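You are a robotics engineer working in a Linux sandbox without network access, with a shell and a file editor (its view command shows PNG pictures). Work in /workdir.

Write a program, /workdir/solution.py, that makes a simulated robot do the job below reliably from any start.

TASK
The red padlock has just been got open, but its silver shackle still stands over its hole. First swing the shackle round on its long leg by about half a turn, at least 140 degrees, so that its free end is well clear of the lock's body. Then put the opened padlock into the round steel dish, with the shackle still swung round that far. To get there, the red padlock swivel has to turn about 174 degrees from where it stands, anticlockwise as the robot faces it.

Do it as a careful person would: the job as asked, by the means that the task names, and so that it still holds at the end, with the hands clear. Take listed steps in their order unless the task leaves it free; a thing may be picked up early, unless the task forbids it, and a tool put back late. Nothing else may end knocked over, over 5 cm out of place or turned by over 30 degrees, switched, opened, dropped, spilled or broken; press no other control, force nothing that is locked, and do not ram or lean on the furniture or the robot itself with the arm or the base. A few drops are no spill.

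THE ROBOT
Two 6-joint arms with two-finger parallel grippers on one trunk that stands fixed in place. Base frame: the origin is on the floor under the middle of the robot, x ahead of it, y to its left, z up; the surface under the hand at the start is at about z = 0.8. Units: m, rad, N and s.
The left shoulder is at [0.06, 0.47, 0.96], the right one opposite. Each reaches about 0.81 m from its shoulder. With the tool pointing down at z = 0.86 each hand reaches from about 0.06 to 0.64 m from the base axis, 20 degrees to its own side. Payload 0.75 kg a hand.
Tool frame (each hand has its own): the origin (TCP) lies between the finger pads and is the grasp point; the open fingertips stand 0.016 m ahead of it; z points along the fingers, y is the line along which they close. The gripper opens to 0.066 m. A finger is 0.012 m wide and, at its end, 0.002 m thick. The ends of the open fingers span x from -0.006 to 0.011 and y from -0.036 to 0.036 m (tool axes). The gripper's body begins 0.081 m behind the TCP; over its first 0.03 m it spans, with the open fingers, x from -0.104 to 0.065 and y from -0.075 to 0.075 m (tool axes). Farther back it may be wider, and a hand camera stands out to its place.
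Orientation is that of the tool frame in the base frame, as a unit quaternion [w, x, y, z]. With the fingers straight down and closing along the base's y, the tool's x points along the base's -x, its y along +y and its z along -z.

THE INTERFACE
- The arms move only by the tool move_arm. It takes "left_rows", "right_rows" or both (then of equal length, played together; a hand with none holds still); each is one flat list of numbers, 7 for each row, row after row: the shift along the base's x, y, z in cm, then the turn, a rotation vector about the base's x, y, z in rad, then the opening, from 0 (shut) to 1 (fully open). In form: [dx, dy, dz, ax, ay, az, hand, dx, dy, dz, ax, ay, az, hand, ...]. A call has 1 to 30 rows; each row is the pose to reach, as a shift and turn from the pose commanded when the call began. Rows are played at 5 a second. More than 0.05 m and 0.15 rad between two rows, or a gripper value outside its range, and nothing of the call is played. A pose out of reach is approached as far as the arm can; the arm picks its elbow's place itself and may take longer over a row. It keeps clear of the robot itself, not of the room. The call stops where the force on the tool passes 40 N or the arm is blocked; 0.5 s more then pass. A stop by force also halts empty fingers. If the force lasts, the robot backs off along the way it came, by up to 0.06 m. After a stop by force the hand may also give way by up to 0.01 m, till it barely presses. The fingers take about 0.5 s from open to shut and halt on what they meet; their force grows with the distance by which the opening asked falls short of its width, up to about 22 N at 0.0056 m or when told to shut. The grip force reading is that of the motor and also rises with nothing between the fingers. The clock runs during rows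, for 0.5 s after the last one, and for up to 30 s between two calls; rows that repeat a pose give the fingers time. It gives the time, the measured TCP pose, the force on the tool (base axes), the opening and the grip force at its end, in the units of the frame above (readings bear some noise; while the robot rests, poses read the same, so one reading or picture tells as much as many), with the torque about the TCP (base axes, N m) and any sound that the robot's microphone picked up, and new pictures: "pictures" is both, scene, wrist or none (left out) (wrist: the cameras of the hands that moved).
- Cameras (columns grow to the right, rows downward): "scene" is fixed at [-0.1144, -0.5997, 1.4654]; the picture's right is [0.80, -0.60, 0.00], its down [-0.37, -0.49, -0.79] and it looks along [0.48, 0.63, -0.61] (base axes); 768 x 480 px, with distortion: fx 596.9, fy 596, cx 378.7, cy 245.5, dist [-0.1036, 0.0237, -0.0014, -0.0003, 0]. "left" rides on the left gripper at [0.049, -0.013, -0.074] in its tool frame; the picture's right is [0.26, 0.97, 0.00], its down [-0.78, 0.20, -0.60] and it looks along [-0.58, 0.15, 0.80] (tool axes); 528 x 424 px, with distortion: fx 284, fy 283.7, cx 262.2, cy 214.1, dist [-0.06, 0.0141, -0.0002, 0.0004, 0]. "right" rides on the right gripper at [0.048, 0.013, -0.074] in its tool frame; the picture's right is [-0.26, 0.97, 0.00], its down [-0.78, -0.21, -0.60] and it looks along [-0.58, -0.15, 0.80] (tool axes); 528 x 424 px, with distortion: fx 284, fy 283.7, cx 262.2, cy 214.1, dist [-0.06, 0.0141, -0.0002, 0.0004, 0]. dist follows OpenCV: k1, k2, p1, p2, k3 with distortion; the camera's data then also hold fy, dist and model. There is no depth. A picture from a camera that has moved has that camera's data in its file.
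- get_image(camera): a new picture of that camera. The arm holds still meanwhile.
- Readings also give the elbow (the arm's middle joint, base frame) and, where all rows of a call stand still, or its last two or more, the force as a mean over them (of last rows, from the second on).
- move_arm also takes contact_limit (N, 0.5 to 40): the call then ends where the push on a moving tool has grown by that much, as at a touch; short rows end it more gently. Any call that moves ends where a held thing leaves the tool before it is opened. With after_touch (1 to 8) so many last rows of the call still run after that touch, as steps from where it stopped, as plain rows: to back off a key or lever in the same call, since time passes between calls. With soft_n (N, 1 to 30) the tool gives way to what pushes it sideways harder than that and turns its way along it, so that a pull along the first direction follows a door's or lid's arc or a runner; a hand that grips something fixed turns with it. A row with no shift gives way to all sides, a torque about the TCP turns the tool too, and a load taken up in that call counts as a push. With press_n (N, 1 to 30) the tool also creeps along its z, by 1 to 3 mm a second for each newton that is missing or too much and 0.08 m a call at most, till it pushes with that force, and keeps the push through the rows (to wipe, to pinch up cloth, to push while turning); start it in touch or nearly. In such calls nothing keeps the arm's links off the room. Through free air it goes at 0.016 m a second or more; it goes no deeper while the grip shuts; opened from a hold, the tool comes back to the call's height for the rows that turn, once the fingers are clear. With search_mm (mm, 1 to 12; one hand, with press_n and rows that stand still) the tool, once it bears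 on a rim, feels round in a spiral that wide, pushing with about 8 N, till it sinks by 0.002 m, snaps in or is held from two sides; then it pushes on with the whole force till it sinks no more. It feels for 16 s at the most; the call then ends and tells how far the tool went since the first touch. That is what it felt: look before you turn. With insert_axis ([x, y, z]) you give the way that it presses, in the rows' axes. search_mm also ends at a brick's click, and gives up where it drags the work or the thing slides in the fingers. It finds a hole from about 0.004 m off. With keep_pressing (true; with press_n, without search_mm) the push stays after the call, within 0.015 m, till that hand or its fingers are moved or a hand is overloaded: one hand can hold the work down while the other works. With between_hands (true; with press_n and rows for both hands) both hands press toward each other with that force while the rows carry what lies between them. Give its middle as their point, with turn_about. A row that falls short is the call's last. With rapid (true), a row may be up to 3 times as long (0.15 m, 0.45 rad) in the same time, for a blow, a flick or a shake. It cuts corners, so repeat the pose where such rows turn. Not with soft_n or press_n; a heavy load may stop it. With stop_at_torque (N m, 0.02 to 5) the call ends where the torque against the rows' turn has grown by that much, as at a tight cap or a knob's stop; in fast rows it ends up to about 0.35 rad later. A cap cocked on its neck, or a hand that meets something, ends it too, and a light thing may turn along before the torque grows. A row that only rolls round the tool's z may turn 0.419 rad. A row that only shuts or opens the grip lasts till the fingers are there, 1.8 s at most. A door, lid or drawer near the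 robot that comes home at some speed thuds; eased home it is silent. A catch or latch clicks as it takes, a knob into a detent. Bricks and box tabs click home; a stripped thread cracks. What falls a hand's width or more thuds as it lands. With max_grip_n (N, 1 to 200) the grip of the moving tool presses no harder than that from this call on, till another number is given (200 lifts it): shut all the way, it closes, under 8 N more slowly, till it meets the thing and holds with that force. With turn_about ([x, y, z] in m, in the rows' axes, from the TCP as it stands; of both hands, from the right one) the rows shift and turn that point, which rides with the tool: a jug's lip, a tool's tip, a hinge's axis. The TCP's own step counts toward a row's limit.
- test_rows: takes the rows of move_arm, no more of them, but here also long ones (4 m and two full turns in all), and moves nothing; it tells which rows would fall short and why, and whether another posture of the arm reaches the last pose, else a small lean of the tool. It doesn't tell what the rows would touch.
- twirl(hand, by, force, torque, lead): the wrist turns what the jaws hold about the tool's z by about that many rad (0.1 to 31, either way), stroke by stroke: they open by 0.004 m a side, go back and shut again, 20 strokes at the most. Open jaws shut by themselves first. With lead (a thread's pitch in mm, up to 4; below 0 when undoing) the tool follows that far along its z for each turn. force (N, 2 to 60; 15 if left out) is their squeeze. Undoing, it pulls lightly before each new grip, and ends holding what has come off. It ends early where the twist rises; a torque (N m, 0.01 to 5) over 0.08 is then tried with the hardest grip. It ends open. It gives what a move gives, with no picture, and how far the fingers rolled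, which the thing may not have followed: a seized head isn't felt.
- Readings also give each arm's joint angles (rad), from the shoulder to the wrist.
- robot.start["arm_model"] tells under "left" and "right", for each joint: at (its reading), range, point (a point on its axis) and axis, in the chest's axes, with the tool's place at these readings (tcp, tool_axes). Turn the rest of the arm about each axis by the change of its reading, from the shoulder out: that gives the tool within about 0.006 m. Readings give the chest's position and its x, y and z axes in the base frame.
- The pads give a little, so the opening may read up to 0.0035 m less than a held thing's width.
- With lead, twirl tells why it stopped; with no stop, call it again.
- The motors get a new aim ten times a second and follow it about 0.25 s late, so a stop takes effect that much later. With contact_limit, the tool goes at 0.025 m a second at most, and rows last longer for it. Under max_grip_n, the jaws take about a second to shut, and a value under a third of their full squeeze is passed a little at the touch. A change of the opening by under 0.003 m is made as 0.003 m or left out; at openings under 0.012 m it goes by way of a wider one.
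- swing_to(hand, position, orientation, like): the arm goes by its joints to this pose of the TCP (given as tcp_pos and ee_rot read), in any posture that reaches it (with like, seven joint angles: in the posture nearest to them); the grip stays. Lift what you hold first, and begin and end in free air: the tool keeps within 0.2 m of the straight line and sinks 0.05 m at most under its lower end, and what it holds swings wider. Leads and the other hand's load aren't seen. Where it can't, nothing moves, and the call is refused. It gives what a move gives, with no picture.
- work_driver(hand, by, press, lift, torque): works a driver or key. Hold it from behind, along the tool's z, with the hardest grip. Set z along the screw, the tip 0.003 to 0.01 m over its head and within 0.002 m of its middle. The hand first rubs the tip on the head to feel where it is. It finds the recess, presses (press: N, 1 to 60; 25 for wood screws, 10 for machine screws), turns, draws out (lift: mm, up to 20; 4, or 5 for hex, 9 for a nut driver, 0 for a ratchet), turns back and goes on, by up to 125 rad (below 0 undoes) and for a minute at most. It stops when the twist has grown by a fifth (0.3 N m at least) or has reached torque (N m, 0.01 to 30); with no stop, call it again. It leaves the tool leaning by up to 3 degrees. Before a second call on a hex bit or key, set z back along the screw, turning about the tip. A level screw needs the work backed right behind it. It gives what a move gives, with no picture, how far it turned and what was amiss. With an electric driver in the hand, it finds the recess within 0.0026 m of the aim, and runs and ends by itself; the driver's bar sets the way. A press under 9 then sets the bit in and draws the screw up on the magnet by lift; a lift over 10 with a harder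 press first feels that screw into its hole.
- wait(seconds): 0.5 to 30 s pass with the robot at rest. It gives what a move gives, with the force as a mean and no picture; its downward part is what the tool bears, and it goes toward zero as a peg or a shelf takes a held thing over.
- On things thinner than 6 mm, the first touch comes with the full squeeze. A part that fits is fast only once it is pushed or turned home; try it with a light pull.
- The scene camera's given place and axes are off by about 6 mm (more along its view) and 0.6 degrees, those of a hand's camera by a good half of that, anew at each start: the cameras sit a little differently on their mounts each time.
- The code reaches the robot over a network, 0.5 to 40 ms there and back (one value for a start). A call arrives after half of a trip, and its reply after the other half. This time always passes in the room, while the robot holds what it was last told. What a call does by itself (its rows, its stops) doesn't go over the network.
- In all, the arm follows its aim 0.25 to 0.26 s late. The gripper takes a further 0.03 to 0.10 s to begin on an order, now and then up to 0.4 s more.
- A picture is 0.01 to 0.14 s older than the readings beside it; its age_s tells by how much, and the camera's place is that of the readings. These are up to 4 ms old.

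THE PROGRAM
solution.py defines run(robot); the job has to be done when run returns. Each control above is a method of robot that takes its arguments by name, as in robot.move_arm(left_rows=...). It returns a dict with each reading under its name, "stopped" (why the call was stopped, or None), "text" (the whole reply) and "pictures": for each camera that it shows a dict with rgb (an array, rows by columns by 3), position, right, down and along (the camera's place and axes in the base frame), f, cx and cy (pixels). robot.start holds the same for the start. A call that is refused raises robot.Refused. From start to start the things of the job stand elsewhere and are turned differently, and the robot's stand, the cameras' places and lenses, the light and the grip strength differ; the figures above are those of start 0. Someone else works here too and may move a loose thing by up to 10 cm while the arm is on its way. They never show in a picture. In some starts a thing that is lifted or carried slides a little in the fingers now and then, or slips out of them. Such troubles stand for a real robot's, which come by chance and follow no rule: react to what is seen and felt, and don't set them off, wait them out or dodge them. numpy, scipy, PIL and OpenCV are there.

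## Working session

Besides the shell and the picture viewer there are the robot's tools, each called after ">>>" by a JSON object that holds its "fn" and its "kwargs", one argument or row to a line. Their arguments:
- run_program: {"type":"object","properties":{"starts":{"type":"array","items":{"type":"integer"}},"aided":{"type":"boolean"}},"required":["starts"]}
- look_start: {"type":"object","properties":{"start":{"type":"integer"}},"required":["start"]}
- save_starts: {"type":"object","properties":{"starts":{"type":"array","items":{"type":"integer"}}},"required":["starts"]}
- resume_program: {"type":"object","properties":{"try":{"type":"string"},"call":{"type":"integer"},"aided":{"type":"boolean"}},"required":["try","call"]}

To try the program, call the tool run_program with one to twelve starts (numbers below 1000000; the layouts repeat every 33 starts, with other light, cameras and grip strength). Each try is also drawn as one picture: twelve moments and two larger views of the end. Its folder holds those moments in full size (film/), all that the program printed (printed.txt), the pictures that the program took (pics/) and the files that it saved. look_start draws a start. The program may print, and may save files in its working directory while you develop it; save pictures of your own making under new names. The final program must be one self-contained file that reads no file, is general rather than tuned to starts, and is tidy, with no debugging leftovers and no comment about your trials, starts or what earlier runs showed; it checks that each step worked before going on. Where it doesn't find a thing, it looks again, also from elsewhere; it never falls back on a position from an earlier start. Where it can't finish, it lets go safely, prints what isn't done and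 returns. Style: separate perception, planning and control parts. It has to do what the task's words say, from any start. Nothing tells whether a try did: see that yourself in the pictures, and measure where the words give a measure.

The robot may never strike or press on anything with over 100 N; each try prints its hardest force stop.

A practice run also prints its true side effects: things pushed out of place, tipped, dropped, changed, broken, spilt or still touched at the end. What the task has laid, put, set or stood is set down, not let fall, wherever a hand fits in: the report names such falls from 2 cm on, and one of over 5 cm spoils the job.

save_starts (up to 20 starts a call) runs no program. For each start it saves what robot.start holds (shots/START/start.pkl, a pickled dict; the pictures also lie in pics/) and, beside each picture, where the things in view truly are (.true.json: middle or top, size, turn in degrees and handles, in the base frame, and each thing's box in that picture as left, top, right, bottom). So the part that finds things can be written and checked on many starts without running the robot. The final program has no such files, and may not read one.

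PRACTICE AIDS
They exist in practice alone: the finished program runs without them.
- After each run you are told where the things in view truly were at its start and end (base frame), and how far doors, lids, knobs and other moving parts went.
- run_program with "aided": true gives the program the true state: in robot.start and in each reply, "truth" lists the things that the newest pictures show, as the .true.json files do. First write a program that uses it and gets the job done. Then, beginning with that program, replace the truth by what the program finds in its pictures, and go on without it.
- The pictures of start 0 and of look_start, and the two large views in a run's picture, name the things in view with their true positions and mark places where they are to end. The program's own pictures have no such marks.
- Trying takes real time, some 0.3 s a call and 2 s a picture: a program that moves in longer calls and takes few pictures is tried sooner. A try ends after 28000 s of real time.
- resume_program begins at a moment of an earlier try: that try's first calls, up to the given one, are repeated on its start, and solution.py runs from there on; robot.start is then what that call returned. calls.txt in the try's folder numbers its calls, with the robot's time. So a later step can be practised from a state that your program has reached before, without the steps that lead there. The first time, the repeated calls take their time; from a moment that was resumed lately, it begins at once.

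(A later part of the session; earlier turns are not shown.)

>>> {"fn": "run_program", "kwargs": {
  "starts": [364,367,370,373,376,379,382,385,388,391,394]
}}

```text
start 364: the program ran to its end; ended at 128 s after 85 calls; force stops 0; side effects: none; picture: runs/036_start364/film.png
truly, at the start (base frame, m): red padlock middle [0.389, 0.1, 0.808], turned -90.0 degrees; steel parts dish middle [0.287, -0.091, 0.821], turned -163.0 degrees; twenty-two millimetre spanner middle [0.488, -0.139, 0.804], turned -88.0 degrees; red padlock shackle middle [0.354, 0.101, 0.807], slid to 0.008 (shut 0.0, open 0.008); red padlock key middle [0.407, 0.1, 0.808], turned -90.0 degrees; blue padlock shackle middle [0.582, 0.129, 0.809], slid to 0.0001 (shut 0.0, open 0.009); blue padlock middle [0.612, 0.142, 0.809], turned -65.0 degrees; small padlock shackle middle [0.646, -0.232, 0.844], slid to 0.0001 (shut 0.0, open 0.008); small padlock middle [0.646, -0.232, 0.816], turned 145.0 degrees; blue padlock key middle [0.631, 0.15, 0.809], turned -65.0 degrees; twenty-four millimetre spanner middle [0.496, -0.415, 0.805], turned 91.0 degrees; vice jaw middle [0.57, 0.52, 0.87], slid to -0.0 (shut 0.0, open 0.08); seventeen millimetre spanner middle [0.721, -0.143, 0.803], turned -109.0 degrees
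truly, at the end (base frame, m): red padlock middle [0.287, -0.015, 0.822], turned -40.0 degrees; steel parts dish middle [0.28, -0.01, 0.821], turned -165.0 degrees; twenty-four millimetre spanner middle [0.496, -0.415, 0.805], turned 91.0 degrees; twenty-two millimetre spanner middle [0.488, -0.139, 0.804], turned -88.0 degrees; large lock nut middle [0.52, -0.605, 0.813], turned -90.0 degrees; red padlock shackle middle [0.245, -0.025, 0.821], slid to 0.008 (shut 0.0, open 0.008); small padlock shackle middle [0.646, -0.232, 0.844], slid to 0.0001 (shut 0.0, open 0.008); red padlock key middle [0.299, -0.001, 0.822], turned -40.0 degrees; big padlock shackle middle [0.663, -0.484, 0.852], slid to 0.0001 (shut 0.0, open 0.011); small padlock middle [0.646, -0.232, 0.816], turned 145.0 degrees
truly, parts that move: red padlock shackle slides from 0 (shut) to 8 (open) mm: 8 at the start, 8 to 8 on the way, 8 at the end; blue padlock shackle slides from 0 (shut) to 9 (open) mm: 0.1 at the start, 0.1 to 0.1 on the way, 0.1 at the end; small padlock shackle slides from 0 (shut) to 8 (open) mm: 0.1 at the start, 0.1 to 0.1 on the way, 0.1 at the end; vice jaw slides from 0 (shut) to 80 (open) mm: -0 at the start, -0 to -0 on the way, -0 at the end; big padlock shackle slides from 0 (shut) to 11 (open) mm: 0.1 at the start, 0.1 to 0.1 on the way, 0.1 at the end
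Looking again, as the lock slipped out of the fingers.
Done: the opened padlock lies in the dish.

start 367: the program ran to its end; ended at 130 s after 81 calls; force stops 0; side effects: none; picture: runs/036_start367/film.png
truly, at the start (base frame, m): red padlock middle [0.439, 0.0, 0.808], turned -91.0 degrees; steel parts dish middle [0.319, -0.198, 0.821], turned 113.0 degrees; red padlock shackle middle [0.404, 0.001, 0.807], slid to 0.008 (shut 0.0, open 0.008); red padlock key middle [0.457, 0.0, 0.808], turned -91.0 degrees; twenty-two millimetre spanner middle [0.538, -0.239, 0.804], turned -88.0 degrees; blue padlock shackle middle [0.632, 0.029, 0.809], slid to 0.0001 (shut 0.0, open 0.009); blue padlock middle [0.662, 0.042, 0.809], turned -65.0 degrees; small padlock shackle middle [0.696, -0.332, 0.844], slid to 0.0001 (shut 0.0, open 0.008); blue padlock key middle [0.681, 0.05, 0.809], turned -65.0 degrees; small padlock middle [0.696, -0.332, 0.816], turned 145.0 degrees; twenty-four millimetre spanner middle [0.546, -0.515, 0.805], turned 91.0 degrees
truly, at the end (base frame, m): red padlock middle [0.32, -0.185, 0.822], turned 84.0 degrees; steel parts dish middle [0.319, -0.198, 0.821], turned 113.0 degrees; red padlock shackle middle [0.353, -0.213, 0.822], slid to 0.008 (shut 0.0, open 0.008); red padlock key middle [0.302, -0.183, 0.822], turned 84.0 degrees; twenty-two millimetre spanner middle [0.538, -0.239, 0.804], turned -88.0 degrees; vice jaw middle [0.62, 0.42, 0.87], slid to -0.0 (shut 0.0, open 0.08); twenty-four millimetre spanner middle [0.546, -0.515, 0.805], turned 91.0 degrees
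truly, parts that move: red padlock shackle slides from 0 (shut) to 8 (open) mm: 8 at the start, 8 to 8 on the way, 8 at the end; blue padlock shackle slides from 0 (shut) to 9 (open) mm: 0.1 at the start, 0.1 to 0.1 on the way, 0.1 at the end; small padlock shackle slides from 0 (shut) to 8 (open) mm: 0.1 at the start, 0.1 to 0.1 on the way, 0.1 at the end; vice jaw slides from 0 (shut) to 80 (open) mm: -0 at the start, -0 to -0 on the way, -0 at the end
Done: the opened padlock lies in the dish.

start 370: the program ran to its end; ended at 107 s after 60 calls; force stops 0; side effects: none; picture: runs/036_start370/film.png
truly, at the start (base frame, m): red padlock middle [0.439, 0.0, 0.808], turned -91.0 degrees; steel parts dish middle [0.363, -0.195, 0.821], turned 53.0 degrees; red padlock shackle middle [0.404, 0.001, 0.807], slid to 0.008 (shut 0.0, open 0.008); red padlock key middle [0.457, 0.0, 0.808], turned -91.0 degrees; twenty-two millimetre spanner middle [0.538, -0.239, 0.804], turned -88.0 degrees; blue padlock shackle middle [0.632, 0.029, 0.809], slid to 0.0001 (shut 0.0, open 0.009); blue padlock middle [0.662, 0.042, 0.809], turned -65.0 degrees; blue padlock key middle [0.681, 0.05, 0.809], turned -65.0 degrees
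truly, at the end (base frame, m): red padlock middle [0.364, -0.185, 0.822], turned 87.0 degrees; steel parts dish middle [0.363, -0.195, 0.821], turned 53.0 degrees; red padlock shackle middle [0.398, -0.213, 0.821], slid to 0.008 (shut 0.0, open 0.008); red padlock key middle [0.346, -0.184, 0.822], turned 87.0 degrees; twenty-two millimetre spanner middle [0.538, -0.239, 0.804], turned -88.0 degrees; vice jaw middle [0.62, 0.42, 0.87], slid to -0.0 (shut 0.0, open 0.08); twenty-four millimetre spanner middle [0.546, -0.515, 0.805], turned 91.0 degrees
truly, parts that move: red padlock shackle slides from 0 (shut) to 8 (open) mm: 8 at the start, 8 to 8 on the way, 8 at the end; blue padlock shackle slides from 0 (shut) to 9 (open) mm: 0.1 at the start, 0.1 to 0.1 on the way, 0.1 at the end; vice jaw slides from 0 (shut) to 80 (open) mm: -0 at the start, -0 to -0 on the way, -0 at the end; small padlock shackle slides from 0 (shut) to 8 (open) mm: 0.1 at the start, 0.1 to 0.1 on the way, 0.1 at the end
Done: the opened padlock lies in the dish.

start 373: the program ran to its end; ended at 128 s after 81 calls; force stops 0; side effects: none; picture: runs/036_start373/film.png
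truly, at the start (base frame, m): red padlock middle [0.439, 0.0, 0.808], turned -90.0 degrees; steel parts dish middle [0.336, -0.357, 0.821], turned -60.0 degrees; red padlock shackle middle [0.404, 0.001, 0.807], slid to 0.008 (shut 0.0, open 0.008); red padlock key middle [0.457, 0.0, 0.808], turned -90.0 degrees; twenty-two millimetre spanner middle [0.538, -0.239, 0.804], turned -88.0 degrees; blue padlock shackle middle [0.632, 0.029, 0.809], slid to 0.0001 (shut 0.0, open 0.009)
truly, at the end (base frame, m): red padlock middle [0.345, -0.335, 0.822], turned 46.0 degrees; steel parts dish middle [0.336, -0.357, 0.821], turned -60.0 degrees; red padlock key middle [0.332, -0.322, 0.822], turned 46.0 degrees; red padlock shackle middle [0.353, -0.378, 0.821], slid to 0.008 (shut 0.0, open 0.008); twenty-two millimetre spanner middle [0.538, -0.239, 0.804], turned -88.0 degrees; vice jaw middle [0.62, 0.42, 0.87], slid to -0.0 (shut 0.0, open 0.08); twenty-four millimetre spanner middle [0.546, -0.515, 0.805], turned 91.0 degrees
truly, parts that move: red padlock shackle slides from 0 (shut) to 8 (open) mm: 8 at the start, 8 to 8 on the way, 8 at the end; blue padlock shackle slides from 0 (shut) to 9 (open) mm: 0.1 at the start, 0.1 to 0.1 on the way, 0.1 at the end; small padlock shackle slides from 0 (shut) to 8 (open) mm: 0.1 at the start, 0.1 to 0.1 on the way, 0.1 at the end; vice jaw slides from 0 (shut) to 80 (open) mm: -0 at the start, -0 to -0 on the way, -0 at the end; big padlock shackle slides from 0 (shut) to 11 (open) mm: 0.1 at the start, 0.1 to 0.1 on the way, 0.1 at the end
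Done: the opened padlock lies in the dish.

start 376: the program ran to its end; ended at 271 s after 184 calls; force stops 0; side effects: none; picture: runs/036_start376/film.png
truly, at the start (base frame, m): red padlock middle [0.439, 0.05, 0.808], turned -90.0 degrees; steel parts dish middle [0.338, -0.131, 0.821], turned 47.0 degrees; red padlock shackle middle [0.404, 0.051, 0.807], slid to 0.008 (shut 0.0, open 0.008); red padlock key middle [0.457, 0.05, 0.808], turned -90.0 degrees; twenty-two millimetre spanner middle [0.538, -0.189, 0.804], turned -88.0 degrees; blue padlock shackle middle [0.632, 0.079, 0.809], slid to 0.0001 (shut 0.0, open 0.009); blue padlock middle [0.662, 0.092, 0.809], turned -65.0 degrees; blue padlock key middle [0.681, 0.1, 0.809], turned -65.0 degrees; small padlock shackle middle [0.696, -0.282, 0.844], slid to 0.0001 (shut 0.0, open 0.008); twenty-four millimetre spanner middle [0.546, -0.465, 0.805], turned 91.0 degrees; small padlock middle [0.696, -0.282, 0.816], turned 145.0 degrees
truly, at the end (base frame, m): red padlock middle [0.334, -0.14, 0.822], turned -85.0 degrees; steel parts dish middle [0.338, -0.13, 0.821], turned 47.0 degrees; red padlock key middle [0.316, -0.141, 0.822], turned -85.0 degrees; red padlock shackle middle [0.367, -0.112, 0.82], slid to 0.008 (shut 0.0, open 0.008); twenty-four millimetre spanner middle [0.546, -0.465, 0.805], turned 91.0 degrees; twenty-two millimetre spanner middle [0.538, -0.189, 0.804], turned -88.0 degrees; vice jaw middle [0.62, 0.47, 0.87], slid to -0.0 (shut 0.0, open 0.08); vice screw bar middle [0.62, 0.545, 0.846], turned to -0.0 degrees (shut 0.0, open 200.0)
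truly, parts that move: red padlock shackle slides from 0 (shut) to 8 (open) mm: 8 at the start, 8 to 8 on the way, 8 at the end; blue padlock shackle slides from 0 (shut) to 9 (open) mm: 0.1 at the start, 0.1 to 0.1 on the way, 0.1 at the end; small padlock shackle slides from 0 (shut) to 8 (open) mm: 0.1 at the start, 0.1 to 0.1 on the way, 0.1 at the end; vice jaw slides from 0 (shut) to 80 (open) mm: -0 at the start, -0 to -0 on the way, -0 at the end; vice screw bar turns from 0 (shut) to 200 (open) degrees: -0 at the start, -0 to -0 on the way, -0 at the end
Looking again, as the lock slipped out of the fingers.
Looking again, as the lock slipped out of the fingers.
Looking again, as the lock slipped out of the fingers.
Done: the opened padlock lies in the dish.

start 379: the program ran to its end; ended at 104 s after 60 calls; force stops 0; side effects: none; picture: runs/036_start379/film.png
truly, at the start (base frame, m): red padlock middle [0.439, 0.0, 0.808], turned -90.0 degrees; steel parts dish middle [0.343, -0.228, 0.821], turned 21.0 degrees; red padlock shackle middle [0.404, 0.001, 0.807], slid to 0.008 (shut 0.0, open 0.008); red padlock key middle [0.457, 0.0, 0.808], turned -90.0 degrees; blue padlock shackle middle [0.632, 0.029, 0.809], slid to 0.0001 (shut 0.0, open 0.009); twenty-two millimetre spanner middle [0.538, -0.239, 0.804], turned -88.0 degrees; blue padlock middle [0.662, 0.042, 0.809], turned -65.0 degrees; blue padlock key middle [0.681, 0.05, 0.809], turned -65.0 degrees
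truly, at the end (base frame, m): red padlock middle [0.337, -0.215, 0.822], turned 91.0 degrees; steel parts dish middle [0.343, -0.228, 0.821], turned 21.0 degrees; red padlock shackle middle [0.373, -0.239, 0.821], slid to 0.008 (shut 0.0, open 0.008); red padlock key middle [0.319, -0.215, 0.822], turned 91.0 degrees; twenty-two millimetre spanner middle [0.538, -0.239, 0.804], turned -88.0 degrees; vice jaw middle [0.62, 0.42, 0.87], slid to -0.0 (shut 0.0, open 0.08); twenty-four millimetre spanner middle [0.546, -0.515, 0.805], turned 91.0 degrees; vice screw bar middle [0.62, 0.495, 0.846], turned to -0.0 degrees (shut 0.0, open 200.0)
truly, parts that move: red padlock shackle slides from 0 (shut) to 8 (open) mm: 8 at the start, 8 to 8 on the way, 8 at the end; blue padlock shackle slides from 0 (shut) to 9 (open) mm: 0.1 at the start, 0.1 to 0.1 on the way, 0.1 at the end; vice jaw slides from 0 (shut) to 80 (open) mm: -0 at the start, -0 to -0 on the way, -0 at the end; vice screw bar turns from 0 (shut) to 200 (open) degrees: -0 at the start, -0 to -0 on the way, -0 at the end; small padlock shackle slides from 0 (shut) to 8 (open) mm: 0.1 at the start, 0.1 to 0.1 on the way, 0.1 at the end
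Done: the opened padlock lies in the dish.

start 382: the program ran to its end; ended at 128 s after 79 calls; force stops 0; side effects: none; picture: runs/036_start382/film.png
truly, at the start (base frame, m): red padlock middle [0.389, 0.05, 0.808], turned -91.0 degrees; steel parts dish middle [0.327, -0.241, 0.821], turned -169.0 degrees; red padlock shackle middle [0.354, 0.051, 0.807], slid to 0.008 (shut 0.0, open 0.008); red padlock key middle [0.407, 0.05, 0.808], turned -91.0 degrees; twenty-two millimetre spanner middle [0.488, -0.189, 0.804], turned -88.0 degrees; blue padlock shackle middle [0.582, 0.079, 0.809], slid to 0.0001 (shut 0.0, open 0.009); small padlock shackle middle [0.646, -0.282, 0.844], slid to 0.0001 (shut 0.0, open 0.008); blue padlock middle [0.612, 0.092, 0.809], turned -65.0 degrees; twenty-four millimetre spanner middle [0.496, -0.465, 0.805], turned 91.0 degrees; small padlock middle [0.646, -0.282, 0.816], turned 145.0 degrees
truly, at the end (base frame, m): red padlock middle [0.326, -0.23, 0.822], turned 91.0 degrees; steel parts dish middle [0.327, -0.241, 0.821], turned -169.0 degrees; red padlock shackle middle [0.362, -0.255, 0.821], slid to 0.008 (shut 0.0, open 0.008); red padlock key middle [0.308, -0.23, 0.822], turned 91.0 degrees; twenty-four millimetre spanner middle [0.496, -0.465, 0.805], turned 91.0 degrees; vice jaw middle [0.57, 0.47, 0.87], slid to -0.0 (shut 0.0, open 0.08); twenty-two millimetre spanner middle [0.488, -0.189, 0.804], turned -88.0 degrees; small padlock shackle middle [0.646, -0.282, 0.844], slid to 0.0001 (shut 0.0, open 0.008); small padlock middle [0.646, -0.282, 0.816], turned 145.0 degrees; large lock nut middle [0.52, -0.655, 0.813], turned -90.0 degrees
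truly, parts that move: red padlock shackle slides from 0 (shut) to 8 (open) mm: 8 at the start, 8 to 8 on the way, 8 at the end; blue padlock shackle slides from 0 (shut) to 9 (open) mm: 0.1 at the start, 0.1 to 0.1 on the way, 0.1 at the end; small padlock shackle slides from 0 (shut) to 8 (open) mm: 0.1 at the start, 0.1 to 0.1 on the way, 0.1 at the end; vice jaw slides from 0 (shut) to 80 (open) mm: -0 at the start, -0 to -0 on the way, -0 at the end
Done: the opened padlock lies in the dish.

start 385: the program ran to its end; ended at 122 s after 80 calls; force stops 0; side effects: none; picture: runs/036_start385/film.png
truly, at the start (base frame, m): red padlock middle [0.489, 0.0, 0.808], turned -90.0 degrees; steel parts dish middle [0.372, -0.245, 0.821], turned 144.0 degrees; red padlock shackle middle [0.454, 0.001, 0.807], slid to 0.008 (shut 0.0, open 0.008); red padlock key middle [0.507, 0.0, 0.808], turned -90.0 degrees; twenty-two millimetre spanner middle [0.588, -0.239, 0.804], turned -88.0 degrees; twenty-four millimetre spanner middle [0.596, -0.515, 0.805], turned 91.0 degrees; small padlock shackle middle [0.746, -0.332, 0.844], slid to 0.0001 (shut 0.0, open 0.008); small padlock middle [0.746, -0.332, 0.816], turned 145.0 degrees; blue padlock shackle middle [0.682, 0.029, 0.809], slid to 0.0001 (shut 0.0, open 0.009); blue padlock middle [0.712, 0.042, 0.809], turned -65.0 degrees
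truly, at the end (base frame, m): red padlock middle [0.361, -0.244, 0.822], turned 179.0 degrees; steel parts dish middle [0.372, -0.245, 0.821], turned 144.0 degrees; red padlock key middle [0.361, -0.262, 0.822], turned 179.0 degrees; red padlock shackle middle [0.387, -0.209, 0.821], slid to 0.008 (shut 0.0, open 0.008); twenty-two millimetre spanner middle [0.588, -0.239, 0.804], turned -88.0 degrees; twenty-four millimetre spanner middle [0.596, -0.515, 0.805], turned 91.0 degrees
truly, parts that move: red padlock shackle slides from 0 (shut) to 8 (open) mm: 8 at the start, 8 to 8 on the way, 8 at the end; small padlock shackle slides from 0 (shut) to 8 (open) mm: 0.1 at the start, 0.1 to 0.1 on the way, 0.1 at the end; blue padlock shackle slides from 0 (shut) to 9 (open) mm: 0.1 at the start, 0.1 to 0.1 on the way, 0.1 at the end; vice jaw slides from 0 (shut) to 80 (open) mm: -0 at the start, -0 to -0 on the way, -0 at the end
Done: the opened padlock lies in the dish.

start 388: the program ran to its end; ended at 132 s after 81 calls; force stops 0; side effects: none; picture: runs/036_start388/film.png
truly, at the start (base frame, m): red padlock middle [0.439, 0.05, 0.808], turned -91.0 degrees; steel parts dish middle [0.366, -0.22, 0.821], turned -7.0 degrees; red padlock shackle middle [0.404, 0.051, 0.807], slid to 0.008 (shut 0.0, open 0.008); red padlock key middle [0.457, 0.05, 0.808], turned -91.0 degrees; twenty-two millimetre spanner middle [0.538, -0.189, 0.804], turned -88.0 degrees; blue padlock shackle middle [0.632, 0.079, 0.809], slid to 0.0001 (shut 0.0, open 0.009); blue padlock middle [0.662, 0.092, 0.809], turned -65.0 degrees; blue padlock key middle [0.681, 0.1, 0.809], turned -65.0 degrees; small padlock shackle middle [0.696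, -0.282, 0.844], slid to 0.0001 (shut 0.0, open 0.008); twenty-four millimetre spanner middle [0.546, -0.465, 0.805], turned 91.0 degrees; small padlock middle [0.696, -0.282, 0.816], turned 145.0 degrees
truly, at the end (base frame, m): red padlock middle [0.361, -0.205, 0.822], turned 89.0 degrees; steel parts dish middle [0.366, -0.218, 0.821], turned -7.0 degrees; red padlock key middle [0.343, -0.205, 0.822], turned 89.0 degrees; red padlock shackle middle [0.396, -0.231, 0.822], slid to 0.008 (shut 0.0, open 0.008); twenty-four millimetre spanner middle [0.546, -0.465, 0.805], turned 91.0 degrees; twenty-two millimetre spanner middle [0.538, -0.189, 0.804], turned -88.0 degrees; vice jaw middle [0.62, 0.47, 0.87], slid to -0.0 (shut 0.0, open 0.08); vice screw bar middle [0.62, 0.545, 0.846], turned to -0.0 degrees (shut 0.0, open 200.0)
truly, parts that move: red padlock shackle slides from 0 (shut) to 8 (open) mm: 8 at the start, 8 to 8 on the way, 8 at the end; blue padlock shackle slides from 0 (shut) to 9 (open) mm: 0.1 at the start, 0.1 to 0.1 on the way, 0.1 at the end; small padlock shackle slides from 0 (shut) to 8 (open) mm: 0.1 at the start, 0.1 to 0.1 on the way, 0.1 at the end; vice jaw slides from 0 (shut) to 80 (open) mm: -0 at the start, -0 to -0 on the way, -0 at the end; vice screw bar turns from 0 (shut) to 200 (open) degrees: -0 at the start, -0 to -0 on the way, -0 at the end
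Done: the opened padlock lies in the dish.

start 391: the program ran to its end; ended at 130 s after 84 calls; force stops 0; side effects: none; picture: runs/036_start391/film.png
truly, at the start (base frame, m): red padlock middle [0.489, 0.05, 0.808], turned -90.0 degrees; steel parts dish middle [0.412, -0.206, 0.821], turned -50.0 degrees; red padlock shackle middle [0.454, 0.051, 0.807], slid to 0.008 (shut 0.0, open 0.008); red padlock key middle [0.507, 0.05, 0.808], turned -90.0 degrees; twenty-two millimetre spanner middle [0.588, -0.189, 0.804], turned -88.0 degrees; blue padlock shackle middle [0.682, 0.079, 0.809], slid to 0.0001 (shut 0.0, open 0.009); blue padlock middle [0.712, 0.092, 0.809], turned -65.0 degrees; blue padlock key middle [0.731, 0.1, 0.809], turned -65.0 degrees
truly, at the end (base frame, m): red padlock middle [0.414, -0.193, 0.822], turned 69.0 degrees; steel parts dish middle [0.412, -0.206, 0.821], turned -50.0 degrees; red padlock shackle middle [0.437, -0.23, 0.822], slid to 0.008 (shut 0.0, open 0.008); red padlock key middle [0.397, -0.187, 0.822], turned 69.0 degrees; twenty-four millimetre spanner middle [0.596, -0.465, 0.805], turned 91.0 degrees; twenty-two millimetre spanner middle [0.588, -0.189, 0.804], turned -88.0 degrees; vice jaw middle [0.67, 0.47, 0.87], slid to -0.0 (shut 0.0, open 0.08)
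truly, parts that move: red padlock shackle slides from 0 (shut) to 8 (open) mm: 8 at the start, 8 to 8 on the way, 8 at the end; blue padlock shackle slides from 0 (shut) to 9 (open) mm: 0.1 at the start, 0.1 to 0.1 on the way, 0.1 at the end; small padlock shackle slides from 0 (shut) to 8 (open) mm: 0.1 at the start, 0.1 to 0.1 on the way, 0.1 at the end; vice jaw slides from 0 (shut) to 80 (open) mm: -0 at the start, -0 to -0 on the way, -0 at the end
Done: the opened padlock lies in the dish.

start 394: the program ran to its end; ended at 88 s after 55 calls; force stops 0; side effects: none; picture: runs/036_start394/film.png
truly, at the start (base frame, m): red padlock middle [0.439, 0.0, 0.808], turned -90.0 degrees; steel parts dish middle [0.382, -0.144, 0.821], turned -111.0 degrees; twenty-two millimetre spanner middle [0.538, -0.239, 0.804], turned -88.0 degrees; red padlock shackle middle [0.404, 0.001, 0.807], slid to 0.008 (shut 0.0, open 0.008); red padlock key middle [0.457, 0.0, 0.808], turned -90.0 degrees; small padlock shackle middle [0.696, -0.332, 0.844], slid to 0.0001 (shut 0.0, open 0.008); twenty-four millimetre spanner middle [0.546, -0.515, 0.805], turned 91.0 degrees; small padlock middle [0.696, -0.332, 0.816], turned 145.0 degrees; blue padlock shackle middle [0.632, 0.029, 0.809], slid to 0.0001 (shut 0.0, open 0.009)
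truly, at the end (base frame, m): red padlock middle [0.391, -0.142, 0.822], turned -41.0 degrees; steel parts dish middle [0.382, -0.144, 0.821], turned -111.0 degrees; red padlock shackle middle [0.348, -0.153, 0.821], slid to 0.008 (shut 0.0, open 0.008); red padlock key middle [0.402, -0.129, 0.822], turned -41.0 degrees; twenty-two millimetre spanner middle [0.538, -0.239, 0.804], turned -88.0 degrees; vice jaw middle [0.62, 0.42, 0.87], slid to -0.0 (shut 0.0, open 0.08); twenty-four millimetre spanner middle [0.546, -0.515, 0.805], turned 91.0 degrees
truly, parts that move: red padlock shackle slides from 0 (shut) to 8 (open) mm: 8 at the start, 8 to 8 on the way, 8 at the end; small padlock shackle slides from 0 (shut) to 8 (open) mm: 0.1 at the start, 0.1 to 0.1 on the way, 0.1 at the end; blue padlock shackle slides from 0 (shut) to 9 (open) mm: 0.1 at the start, 0.1 to 0.1 on the way, 0.1 at the end; vice jaw slides from 0 (shut) to 80 (open) mm: -0 at the start, -0 to -0 on the way, -0 at the end; vice screw bar turns from 0 (shut) to 200 (open) degrees: -0 at the start, -0 to -0 on the way, -0 at the end
Done: the opened padlock lies in the dish.
```

View /workdir/runs/036_start376/film.png

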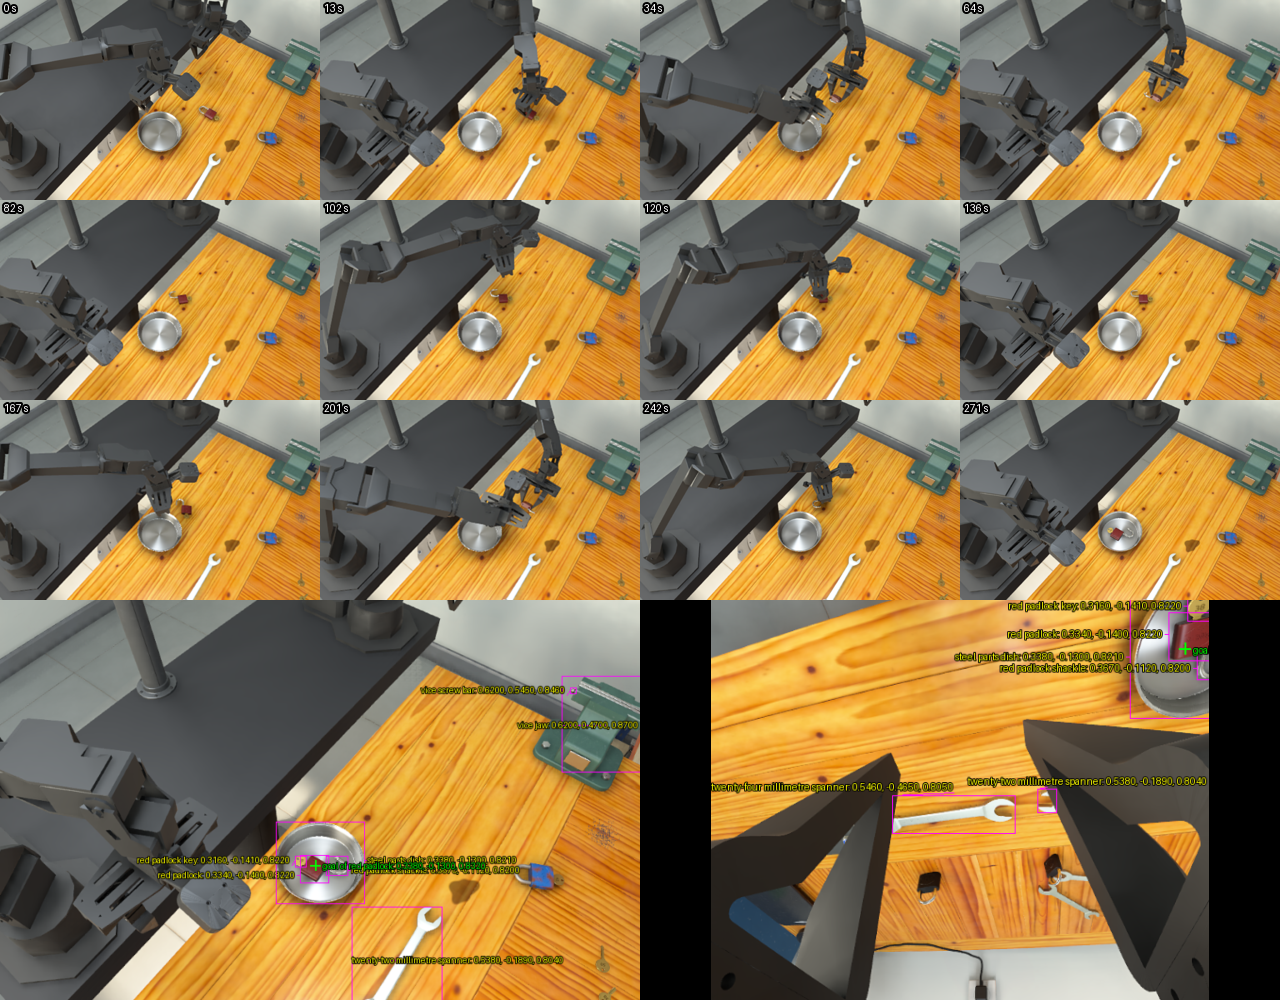

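>>> {"fn": "run_program", "kwargs": {
  "starts": [398,401,404,407,410,413,416,419,422,425,428]
}}

```text
start 398: the program ran to its end; ended at 113 s after 78 calls; force stops 0; side effects: none; picture: runs/037_start398/film.png
truly, at the start (base frame, m): red padlock middle [0.439, 0.1, 0.808], turned -90.0 degrees; steel parts dish middle [0.376, -0.071, 0.821], turned -164.0 degrees; red padlock shackle middle [0.404, 0.101, 0.807], slid to 0.008 (shut 0.0, open 0.008); red padlock key middle [0.457, 0.1, 0.808], turned -90.0 degrees; twenty-two millimetre spanner middle [0.538, -0.139, 0.804], turned -88.0 degrees; blue padlock shackle middle [0.632, 0.129, 0.809], slid to 0.0001 (shut 0.0, open 0.009)
truly, at the end (base frame, m): red padlock middle [0.385, -0.079, 0.822], turned -67.0 degrees; steel parts dish middle [0.376, -0.071, 0.821], turned -164.0 degrees; twenty-four millimetre spanner middle [0.546, -0.415, 0.805], turned 91.0 degrees; red padlock shackle middle [0.342, -0.07, 0.821], slid to 0.008 (shut 0.0, open 0.008); red padlock key middle [0.402, -0.072, 0.822], turned -67.0 degrees; vice jaw middle [0.62, 0.52, 0.87], slid to -0.0 (shut 0.0, open 0.08); twenty-two millimetre spanner middle [0.538, -0.139, 0.804], turned -88.0 degrees
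truly, parts that move: red padlock shackle slides from 0 (shut) to 8 (open) mm: 8 at the start, 8 to 8 on the way, 8 at the end; blue padlock shackle slides from 0 (shut) to 9 (open) mm: 0.1 at the start, 0.1 to 0.1 on the way, 0.1 at the end; small padlock shackle slides from 0 (shut) to 8 (open) mm: 0.1 at the start, 0.1 to 0.1 on the way, 0.1 at the end; vice jaw slides from 0 (shut) to 80 (open) mm: -0 at the start, -0 to -0 on the way, -0 at the end
Done: the opened padlock lies in the dish.

start 401: the program ran to its end; ended at 161 s after 101 calls; force stops 0; side effects: none; picture: runs/037_start401/film.png
truly, at the start (base frame, m): red padlock middle [0.389, 0.1, 0.808], turned -90.0 degrees; steel parts dish middle [0.366, -0.222, 0.821], turned -95.0 degrees; twenty-two millimetre spanner middle [0.488, -0.139, 0.804], turned -88.0 degrees; red padlock shackle middle [0.354, 0.101, 0.807], slid to 0.008 (shut 0.0, open 0.008); red padlock key middle [0.407, 0.1, 0.808], turned -90.0 degrees; small padlock shackle middle [0.646, -0.232, 0.844], slid to 0.0001 (shut 0.0, open 0.008); twenty-four millimetre spanner middle [0.496, -0.415, 0.805], turned 91.0 degrees; small padlock middle [0.646, -0.232, 0.816], turned 145.0 degrees; seventeen millimetre spanner middle [0.721, -0.143, 0.803], turned -109.0 degrees; blue padlock shackle middle [0.582, 0.129, 0.809], slid to 0.0001 (shut 0.0, open 0.009); blue padlock middle [0.612, 0.142, 0.809], turned -65.0 degrees; big padlock shackle middle [0.663, -0.484, 0.852], slid to 0.0001 (shut 0.0, open 0.011)
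truly, at the end (base frame, m): red padlock middle [0.364, -0.202, 0.822], turned 90.0 degrees; steel parts dish middle [0.366, -0.219, 0.821], turned -95.0 degrees; red padlock key middle [0.346, -0.202, 0.822], turned 90.0 degrees; red padlock shackle middle [0.4, -0.227, 0.823], slid to 0.008 (shut 0.0, open 0.008); twenty-four millimetre spanner middle [0.496, -0.415, 0.805], turned 91.0 degrees; vice jaw middle [0.57, 0.52, 0.87], slid to -0.0 (shut 0.0, open 0.08); twenty-two millimetre spanner middle [0.488, -0.139, 0.804], turned -88.0 degrees; big padlock shackle middle [0.663, -0.484, 0.852], slid to 0.0001 (shut 0.0, open 0.011)
truly, parts that move: red padlock shackle slides from 0 (shut) to 8 (open) mm: 8 at the start, 8 to 8 on the way, 8 at the end; small padlock shackle slides from 0 (shut) to 8 (open) mm: 0.1 at the start, 0.1 to 0.1 on the way, 0.1 at the end; blue padlock shackle slides from 0 (shut) to 9 (open) mm: 0.1 at the start, 0.1 to 0.1 on the way, 0.1 at the end; big padlock shackle slides from 0 (shut) to 11 (open) mm: 0.1 at the start, 0.1 to 0.1 on the way, 0.1 at the end; vice jaw slides from 0 (shut) to 80 (open) mm: -0 at the start, -0 to -0 on the way, -0 at the end
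Done: the opened padlock lies in the dish.

start 404: the program ran to its end; ended at 121 s after 82 calls; force stops 0; side effects: none; picture: runs/037_start404/film.png
truly, at the start (base frame, m): red padlock middle [0.489, 0.05, 0.808], turned -91.0 degrees; steel parts dish middle [0.359, -0.268, 0.821], turned -160.0 degrees; red padlock shackle middle [0.454, 0.051, 0.807], slid to 0.008 (shut 0.0, open 0.008); red padlock key middle [0.507, 0.05, 0.808], turned -91.0 degrees; twenty-two millimetre spanner middle [0.588, -0.189, 0.804], turned -88.0 degrees; blue padlock shackle middle [0.682, 0.079, 0.809], slid to 0.0001 (shut 0.0, open 0.009); blue padlock middle [0.712, 0.092, 0.809], turned -65.0 degrees; twenty-four millimetre spanner middle [0.596, -0.465, 0.805], turned 91.0 degrees
truly, at the end (base frame, m): red padlock middle [0.35, -0.274, 0.822], turned 179.0 degrees; steel parts dish middle [0.359, -0.268, 0.821], turned -159.0 degrees; red padlock key middle [0.35, -0.292, 0.822], turned 179.0 degrees; red padlock shackle middle [0.376, -0.239, 0.823], slid to 0.008 (shut 0.0, open 0.008); twenty-four millimetre spanner middle [0.596, -0.465, 0.805], turned 91.0 degrees; twenty-two millimetre spanner middle [0.588, -0.189, 0.804], turned -88.0 degrees; vice jaw middle [0.67, 0.47, 0.87], slid to -0.0 (shut 0.0, open 0.08)
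truly, parts that move: red padlock shackle slides from 0 (shut) to 8 (open) mm: 8 at the start, 8 to 8 on the way, 8 at the end; blue padlock shackle slides from 0 (shut) to 9 (open) mm: 0.1 at the start, 0.1 to 0.1 on the way, 0.1 at the end; small padlock shackle slides from 0 (shut) to 8 (open) mm: 0.1 at the start, 0.1 to 0.1 on the way, 0.1 at the end; vice jaw slides from 0 (shut) to 80 (open) mm: -0 at the start, -0 to -0 on the way, -0 at the end
Done: the opened padlock lies in the dish.

start 407: the program ran to its end; ended at 133 s after 83 calls; force stops 0; side effects: none; picture: runs/037_start407/film.png
truly, at the start (base frame, m): red padlock middle [0.489, 0.0, 0.808], turned -91.0 degrees; steel parts dish middle [0.352, -0.219, 0.821], turned 98.0 degrees; red padlock shackle middle [0.454, 0.001, 0.807], slid to 0.008 (shut 0.0, open 0.008); red padlock key middle [0.507, 0.0, 0.808], turned -91.0 degrees; twenty-two millimetre spanner middle [0.588, -0.239, 0.804], turned -88.0 degrees; blue padlock shackle middle [0.682, 0.029, 0.809], slid to 0.0001 (shut 0.0, open 0.009); blue padlock middle [0.712, 0.042, 0.809], turned -65.0 degrees; blue padlock key middle [0.731, 0.05, 0.809], turned -65.0 degrees
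truly, at the end (base frame, m): red padlock middle [0.349, -0.205, 0.822], turned 91.0 degrees; steel parts dish middle [0.352, -0.219, 0.821], turned 98.0 degrees; red padlock shackle middle [0.385, -0.229, 0.821], slid to 0.008 (shut 0.0, open 0.008); red padlock key middle [0.331, -0.205, 0.822], turned 91.0 degrees; twenty-two millimetre spanner middle [0.588, -0.239, 0.804], turned -88.0 degrees; twenty-four millimetre spanner middle [0.596, -0.515, 0.805], turned 91.0 degrees
truly, parts that move: red padlock shackle slides from 0 (shut) to 8 (open) mm: 8 at the start, 8 to 8 on the way, 8 at the end; blue padlock shackle slides from 0 (shut) to 9 (open) mm: 0.1 at the start, 0.1 to 0.1 on the way, 0.1 at the end; vice jaw slides from 0 (shut) to 80 (open) mm: -0 at the start, -0 to -0 on the way, -0 at the end; vice screw bar turns from 0 (shut) to 200 (open) degrees: -0 at the start, -0 to -0 on the way, -0 at the end; small padlock shackle slides from 0 (shut) to 8 (open) mm: 0.1 at the start, 0.1 to 0.1 on the way, 0.1 at the end
Done: the opened padlock lies in the dish.

start 410: the program ran to its end; ended at 142 s after 100 calls; force stops 0; side effects: none; picture: runs/037_start410/film.png
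truly, at the start (base frame, m): red padlock middle [0.439, 0.05, 0.808], turned -90.0 degrees; steel parts dish middle [0.38, -0.15, 0.821], turned 2.0 degrees; red padlock shackle middle [0.404, 0.051, 0.807], slid to 0.008 (shut 0.0, open 0.008); red padlock key middle [0.457, 0.05, 0.808], turned -90.0 degrees; twenty-two millimetre spanner middle [0.538, -0.189, 0.804], turned -88.0 degrees; blue padlock shackle middle [0.632, 0.079, 0.809], slid to 0.0001 (shut 0.0, open 0.009); blue padlock middle [0.662, 0.092, 0.809], turned -65.0 degrees; blue padlock key middle [0.681, 0.1, 0.809], turned -65.0 degrees; small padlock shackle middle [0.696, -0.282, 0.844], slid to 0.0001 (shut 0.0, open 0.008); small padlock middle [0.696, -0.282, 0.816], turned 145.0 degrees
truly, at the end (base frame, m): red padlock middle [0.388, -0.152, 0.822], turned -43.0 degrees; steel parts dish middle [0.38, -0.15, 0.821], turned 2.0 degrees; red padlock shackle middle [0.346, -0.16, 0.823], slid to 0.008 (shut 0.0, open 0.008); red padlock key middle [0.401, -0.138, 0.822], turned -43.0 degrees; twenty-four millimetre spanner middle [0.546, -0.465, 0.805], turned 91.0 degrees; twenty-two millimetre spanner middle [0.538, -0.189, 0.804], turned -88.0 degrees; vice jaw middle [0.62, 0.47, 0.87], slid to -0.0 (shut 0.0, open 0.08)
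truly, parts that move: red padlock shackle slides from 0 (shut) to 8 (open) mm: 8 at the start, 8 to 8 on the way, 8 at the end; blue padlock shackle slides from 0 (shut) to 9 (open) mm: 0.1 at the start, 0.1 to 0.1 on the way, 0.1 at the end; small padlock shackle slides from 0 (shut) to 8 (open) mm: 0.1 at the start, 0.1 to 0.1 on the way, 0.1 at the end; vice jaw slides from 0 (shut) to 80 (open) mm: -0 at the start, -0 to -0 on the way, -0 at the end
Looking again, as the lock slipped out of the fingers.
Done: the opened padlock lies in the dish.

start 413: the program ran to its end; ended at 254 s after 160 calls; force stops 0; side effects: none; picture: runs/037_start413/film.png
truly, at the start (base frame, m): red padlock middle [0.439, 0.0, 0.808], turned -91.0 degrees; steel parts dish middle [0.324, -0.285, 0.821], turned 112.0 degrees; red padlock shackle middle [0.404, 0.001, 0.807], slid to 0.008 (shut 0.0, open 0.008); red padlock key middle [0.457, 0.0, 0.808], turned -91.0 degrees; blue padlock shackle middle [0.632, 0.029, 0.809], slid to 0.0001 (shut 0.0, open 0.009); twenty-two millimetre spanner middle [0.538, -0.239, 0.804], turned -88.0 degrees; blue padlock middle [0.662, 0.042, 0.809], turned -65.0 degrees; blue padlock key middle [0.681, 0.05, 0.809], turned -65.0 degrees; twenty-four millimetre spanner middle [0.546, -0.515, 0.805], turned 91.0 degrees
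truly, at the end (base frame, m): red padlock middle [0.333, -0.273, 0.822], turned 65.0 degrees; steel parts dish middle [0.324, -0.285, 0.821], turned 112.0 degrees; red padlock shackle middle [0.354, -0.311, 0.822], slid to 0.008 (shut 0.0, open 0.008); red padlock key middle [0.317, -0.265, 0.822], turned 65.0 degrees; twenty-two millimetre spanner middle [0.538, -0.239, 0.804], turned -88.0 degrees; vice jaw middle [0.62, 0.42, 0.87], slid to -0.0 (shut 0.0, open 0.08); twenty-four millimetre spanner middle [0.546, -0.515, 0.805], turned 91.0 degrees; vice screw bar middle [0.62, 0.495, 0.846], turned to -0.0 degrees (shut 0.0, open 200.0)
truly, parts that move: red padlock shackle slides from 0 (shut) to 8 (open) mm: 8 at the start, 8 to 8 on the way, 8 at the end; blue padlock shackle slides from 0 (shut) to 9 (open) mm: 0.1 at the start, 0.1 to 0.1 on the way, 0.1 at the end; small padlock shackle slides from 0 (shut) to 8 (open) mm: 0.1 at the start, 0.1 to 0.1 on the way, 0.1 at the end; vice jaw slides from 0 (shut) to 80 (open) mm: -0 at the start, -0 to -0 on the way, -0 at the end; vice screw bar turns from 0 (shut) to 200 (open) degrees: -0 at the start, -0 to -0 on the way, -0 at the end
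Looking again, as the lock slipped out of the fingers.
Looking again, as the left arm was stopped: stopped in row 4 (right hand): the held thing left the tool; the commanded pose is now the measured one.
Looking again, as the lock slipped out of the fingers.
Done: the opened padlock lies in the dish.

start 416: the program ran to its end; ended at 261 s after 165 calls; force stops 0; side effects: none; picture: runs/037_start416/film.png
truly, at the start (base frame, m): red padlock middle [0.439, 0.0, 0.808], turned -91.0 degrees; steel parts dish middle [0.314, -0.211, 0.821], turned -63.0 degrees; red padlock shackle middle [0.404, 0.001, 0.807], slid to 0.008 (shut 0.0, open 0.008); red padlock key middle [0.457, 0.0, 0.808], turned -91.0 degrees; twenty-two millimetre spanner middle [0.538, -0.239, 0.804], turned -88.0 degrees; blue padlock shackle middle [0.632, 0.029, 0.809], slid to 0.0001 (shut 0.0, open 0.009); blue padlock middle [0.662, 0.042, 0.809], turned -65.0 degrees; small padlock shackle middle [0.696, -0.332, 0.844], slid to 0.0001 (shut 0.0, open 0.008); blue padlock key middle [0.681, 0.05, 0.809], turned -65.0 degrees; twenty-four millimetre spanner middle [0.546, -0.515, 0.805], turned 91.0 degrees; small padlock middle [0.696, -0.332, 0.816], turned 145.0 degrees
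truly, at the end (base frame, m): red padlock middle [0.31, -0.199, 0.822], turned 88.0 degrees; steel parts dish middle [0.314, -0.211, 0.821], turned -63.0 degrees; red padlock shackle middle [0.345, -0.225, 0.821], slid to 0.008 (shut 0.0, open 0.008); red padlock key middle [0.292, -0.198, 0.822], turned 88.0 degrees; twenty-two millimetre spanner middle [0.538, -0.239, 0.804], turned -88.0 degrees; vice jaw middle [0.62, 0.42, 0.87], slid to -0.0 (shut 0.0, open 0.08); twenty-four millimetre spanner middle [0.546, -0.515, 0.805], turned 91.0 degrees; vice screw bar middle [0.62, 0.495, 0.846], turned to -0.0 degrees (shut 0.0, open 200.0)
truly, parts that move: red padlock shackle slides from 0 (shut) to 8 (open) mm: 8 at the start, 8 to 8 on the way, 8 at the end; blue padlock shackle slides from 0 (shut) to 9 (open) mm: 0.1 at the start, 0.1 to 0.1 on the way, 0.1 at the end; small padlock shackle slides from 0 (shut) to 8 (open) mm: 0.1 at the start, 0.1 to 0.1 on the way, 0.1 at the end; vice jaw slides from 0 (shut) to 80 (open) mm: -0 at the start, -0 to -0 on the way, -0 at the end; vice screw bar turns from 0 (shut) to 200 (open) degrees: -0 at the start, -0 to -0 on the way, -0 at the end
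Looking again, as the lock slipped out of the fingers.
Looking again, as the lock slipped out of the fingers.
Looking again, as the lock slipped out of the fingers.
Done: the opened padlock lies in the dish.

start 419: the program ran to its end; ended at 130 s after 83 calls; force stops 0; side effects: none; picture: runs/037_start419/film.png
truly, at the start (base frame, m): red padlock middle [0.439, 0.05, 0.808], turned -90.0 degrees; steel parts dish middle [0.308, -0.185, 0.821], turned -95.0 degrees; red padlock shackle middle [0.404, 0.051, 0.807], slid to 0.008 (shut 0.0, open 0.008); red padlock key middle [0.457, 0.05, 0.808], turned -90.0 degrees; twenty-two millimetre spanner middle [0.538, -0.189, 0.804], turned -88.0 degrees; blue padlock shackle middle [0.632, 0.079, 0.809], slid to 0.0001 (shut 0.0, open 0.009); blue padlock middle [0.662, 0.092, 0.809], turned -65.0 degrees; blue padlock key middle [0.681, 0.1, 0.809], turned -65.0 degrees; small padlock shackle middle [0.696, -0.282, 0.844], slid to 0.0001 (shut 0.0, open 0.008); twenty-four millimetre spanner middle [0.546, -0.465, 0.805], turned 91.0 degrees; small padlock middle [0.696, -0.282, 0.816], turned 145.0 degrees
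truly, at the end (base frame, m): red padlock middle [0.305, -0.17, 0.822], turned 90.0 degrees; steel parts dish middle [0.308, -0.185, 0.821], turned -95.0 degrees; red padlock shackle middle [0.341, -0.194, 0.826], slid to 0.008 (shut 0.0, open 0.008); red padlock key middle [0.287, -0.169, 0.822], turned 90.0 degrees; twenty-four millimetre spanner middle [0.546, -0.465, 0.805], turned 91.0 degrees; twenty-two millimetre spanner middle [0.538, -0.189, 0.804], turned -88.0 degrees; vice jaw middle [0.62, 0.47, 0.87], slid to -0.0 (shut 0.0, open 0.08)
truly, parts that move: red padlock shackle slides from 0 (shut) to 8 (open) mm: 8 at the start, 8 to 8 on the way, 8 at the end; blue padlock shackle slides from 0 (shut) to 9 (open) mm: 0.1 at the start, 0.1 to 0.1 on the way, 0.1 at the end; small padlock shackle slides from 0 (shut) to 8 (open) mm: 0.1 at the start, 0.1 to 0.1 on the way, 0.1 at the end; vice jaw slides from 0 (shut) to 80 (open) mm: -0 at the start, -0 to -0 on the way, -0 at the end
Done: the opened padlock lies in the dish.

start 422: the program ran to its end; ended at 110 s after 78 calls; force stops 0; side effects: none; picture: runs/037_start422/film.png
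truly, at the start (base frame, m): red padlock middle [0.439, 0.05, 0.808], turned -90.0 degrees; steel parts dish middle [0.318, -0.136, 0.821], turned 67.0 degrees; red padlock shackle middle [0.404, 0.051, 0.807], slid to 0.008 (shut 0.0, open 0.008); red padlock key middle [0.457, 0.05, 0.808], turned -90.0 degrees; blue padlock shackle middle [0.632, 0.079, 0.809], slid to 0.0001 (shut 0.0, open 0.009); twenty-two millimetre spanner middle [0.538, -0.189, 0.804], turned -88.0 degrees; blue padlock middle [0.662, 0.092, 0.809], turned -65.0 degrees; blue padlock key middle [0.681, 0.1, 0.809], turned -65.0 degrees
truly, at the end (base frame, m): red padlock middle [0.331, -0.138, 0.822], turned -43.0 degrees; steel parts dish middle [0.318, -0.136, 0.821], turned 68.0 degrees; red padlock shackle middle [0.288, -0.147, 0.821], slid to 0.008 (shut 0.0, open 0.008); red padlock key middle [0.343, -0.125, 0.822], turned -43.0 degrees; twenty-four millimetre spanner middle [0.546, -0.465, 0.805], turned 91.0 degrees; twenty-two millimetre spanner middle [0.538, -0.189, 0.804], turned -88.0 degrees; vice jaw middle [0.62, 0.47, 0.87], slid to -0.0 (shut 0.0, open 0.08); vice screw bar middle [0.62, 0.545, 0.846], turned to -0.0 degrees (shut 0.0, open 200.0)
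truly, parts that move: red padlock shackle slides from 0 (shut) to 8 (open) mm: 8 at the start, 8 to 8 on the way, 8 at the end; blue padlock shackle slides from 0 (shut) to 9 (open) mm: 0.1 at the start, 0.1 to 0.1 on the way, 0.1 at the end; small padlock shackle slides from 0 (shut) to 8 (open) mm: 0.1 at the start, 0.1 to 0.1 on the way, 0.1 at the end; vice jaw slides from 0 (shut) to 80 (open) mm: -0 at the start, -0 to -0 on the way, -0 at the end; vice screw bar turns from 0 (shut) to 200 (open) degrees: -0 at the start, -0 to -0 on the way, -0 at the end
Done: the opened padlock lies in the dish.

start 425: the program ran to its end; ended at 151 s after 102 calls; force stops 0; side effects: none; picture: runs/037_start425/film.png
truly, at the start (base frame, m): red padlock middle [0.439, 0.0, 0.808], turned -91.0 degrees; steel parts dish middle [0.31, -0.33, 0.821], turned 94.0 degrees; red padlock shackle middle [0.404, 0.001, 0.807], slid to 0.008 (shut 0.0, open 0.008); red padlock key middle [0.457, 0.0, 0.808], turned -91.0 degrees; twenty-two millimetre spanner middle [0.538, -0.239, 0.804], turned -88.0 degrees; blue padlock shackle middle [0.632, 0.029, 0.809], slid to 0.0001 (shut 0.0, open 0.009)
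truly, at the end (base frame, m): red padlock middle [0.309, -0.311, 0.822], turned 68.0 degrees; steel parts dish middle [0.31, -0.33, 0.821], turned 94.0 degrees; red padlock shackle middle [0.332, -0.348, 0.821], slid to 0.008 (shut 0.0, open 0.008); red padlock key middle [0.292, -0.304, 0.822], turned 68.0 degrees; twenty-two millimetre spanner middle [0.538, -0.239, 0.804], turned -88.0 degrees; twenty-four millimetre spanner middle [0.546, -0.515, 0.805], turned 91.0 degrees
truly, parts that move: red padlock shackle slides from 0 (shut) to 8 (open) mm: 8 at the start, 5.6 to 8 on the way, 8 at the end; blue padlock shackle slides from 0 (shut) to 9 (open) mm: 0.1 at the start, 0.1 to 0.1 on the way, 0.1 at the end; small padlock shackle slides from 0 (shut) to 8 (open) mm: 0.1 at the start, 0.1 to 0.1 on the way, 0.1 at the end; vice jaw slides from 0 (shut) to 80 (open) mm: -0 at the start, -0 to -0 on the way, -0 at the end; vice screw bar turns from 0 (shut) to 200 (open) degrees: -0 at the start, -0 to -0 on the way, -0 at the end
Done: the opened padlock lies in the dish.

start 428: the program ran to its end; ended at 128 s after 83 calls; force stops 0; side effects: none; picture: runs/037_start428/film.png
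truly, at the start (base frame, m): red padlock middle [0.439, 0.05, 0.808], turned -91.0 degrees; steel parts dish middle [0.386, -0.233, 0.821], turned -128.0 degrees; red padlock shackle middle [0.404, 0.051, 0.807], slid to 0.008 (shut 0.0, open 0.008); red padlock key middle [0.457, 0.05, 0.808], turned -91.0 degrees; blue padlock shackle middle [0.632, 0.079, 0.809], slid to 0.0001 (shut 0.0, open 0.009); blue padlock middle [0.662, 0.092, 0.809], turned -65.0 degrees; twenty-two millimetre spanner middle [0.538, -0.189, 0.804], turned -88.0 degrees; blue padlock key middle [0.681, 0.1, 0.809], turned -65.0 degrees
truly, at the end (base frame, m): red padlock middle [0.388, -0.223, 0.822], turned 66.0 degrees; steel parts dish middle [0.386, -0.233, 0.821], turned -128.0 degrees; red padlock shackle middle [0.41, -0.261, 0.821], slid to 0.008 (shut 0.0, open 0.008); red padlock key middle [0.371, -0.216, 0.822], turned 66.0 degrees; twenty-four millimetre spanner middle [0.546, -0.465, 0.805], turned 91.0 degrees; twenty-two millimetre spanner middle [0.538, -0.189, 0.804], turned -88.0 degrees; vice jaw middle [0.62, 0.47, 0.87], slid to -0.0 (shut 0.0, open 0.08)
truly, parts that move: red padlock shackle slides from 0 (shut) to 8 (open) mm: 8 at the start, 8 to 8 on the way, 8 at the end; blue padlock shackle slides from 0 (shut) to 9 (open) mm: 0.1 at the start, 0.1 to 0.1 on the way, 0.1 at the end; small padlock shackle slides from 0 (shut) to 8 (open) mm: 0.1 at the start, 0.1 to 0.1 on the way, 0.1 at the end; vice jaw slides from 0 (shut) to 80 (open) mm: -0 at the start, -0 to -0 on the way, -0 at the end
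Done: the opened padlock lies in the dish.
```

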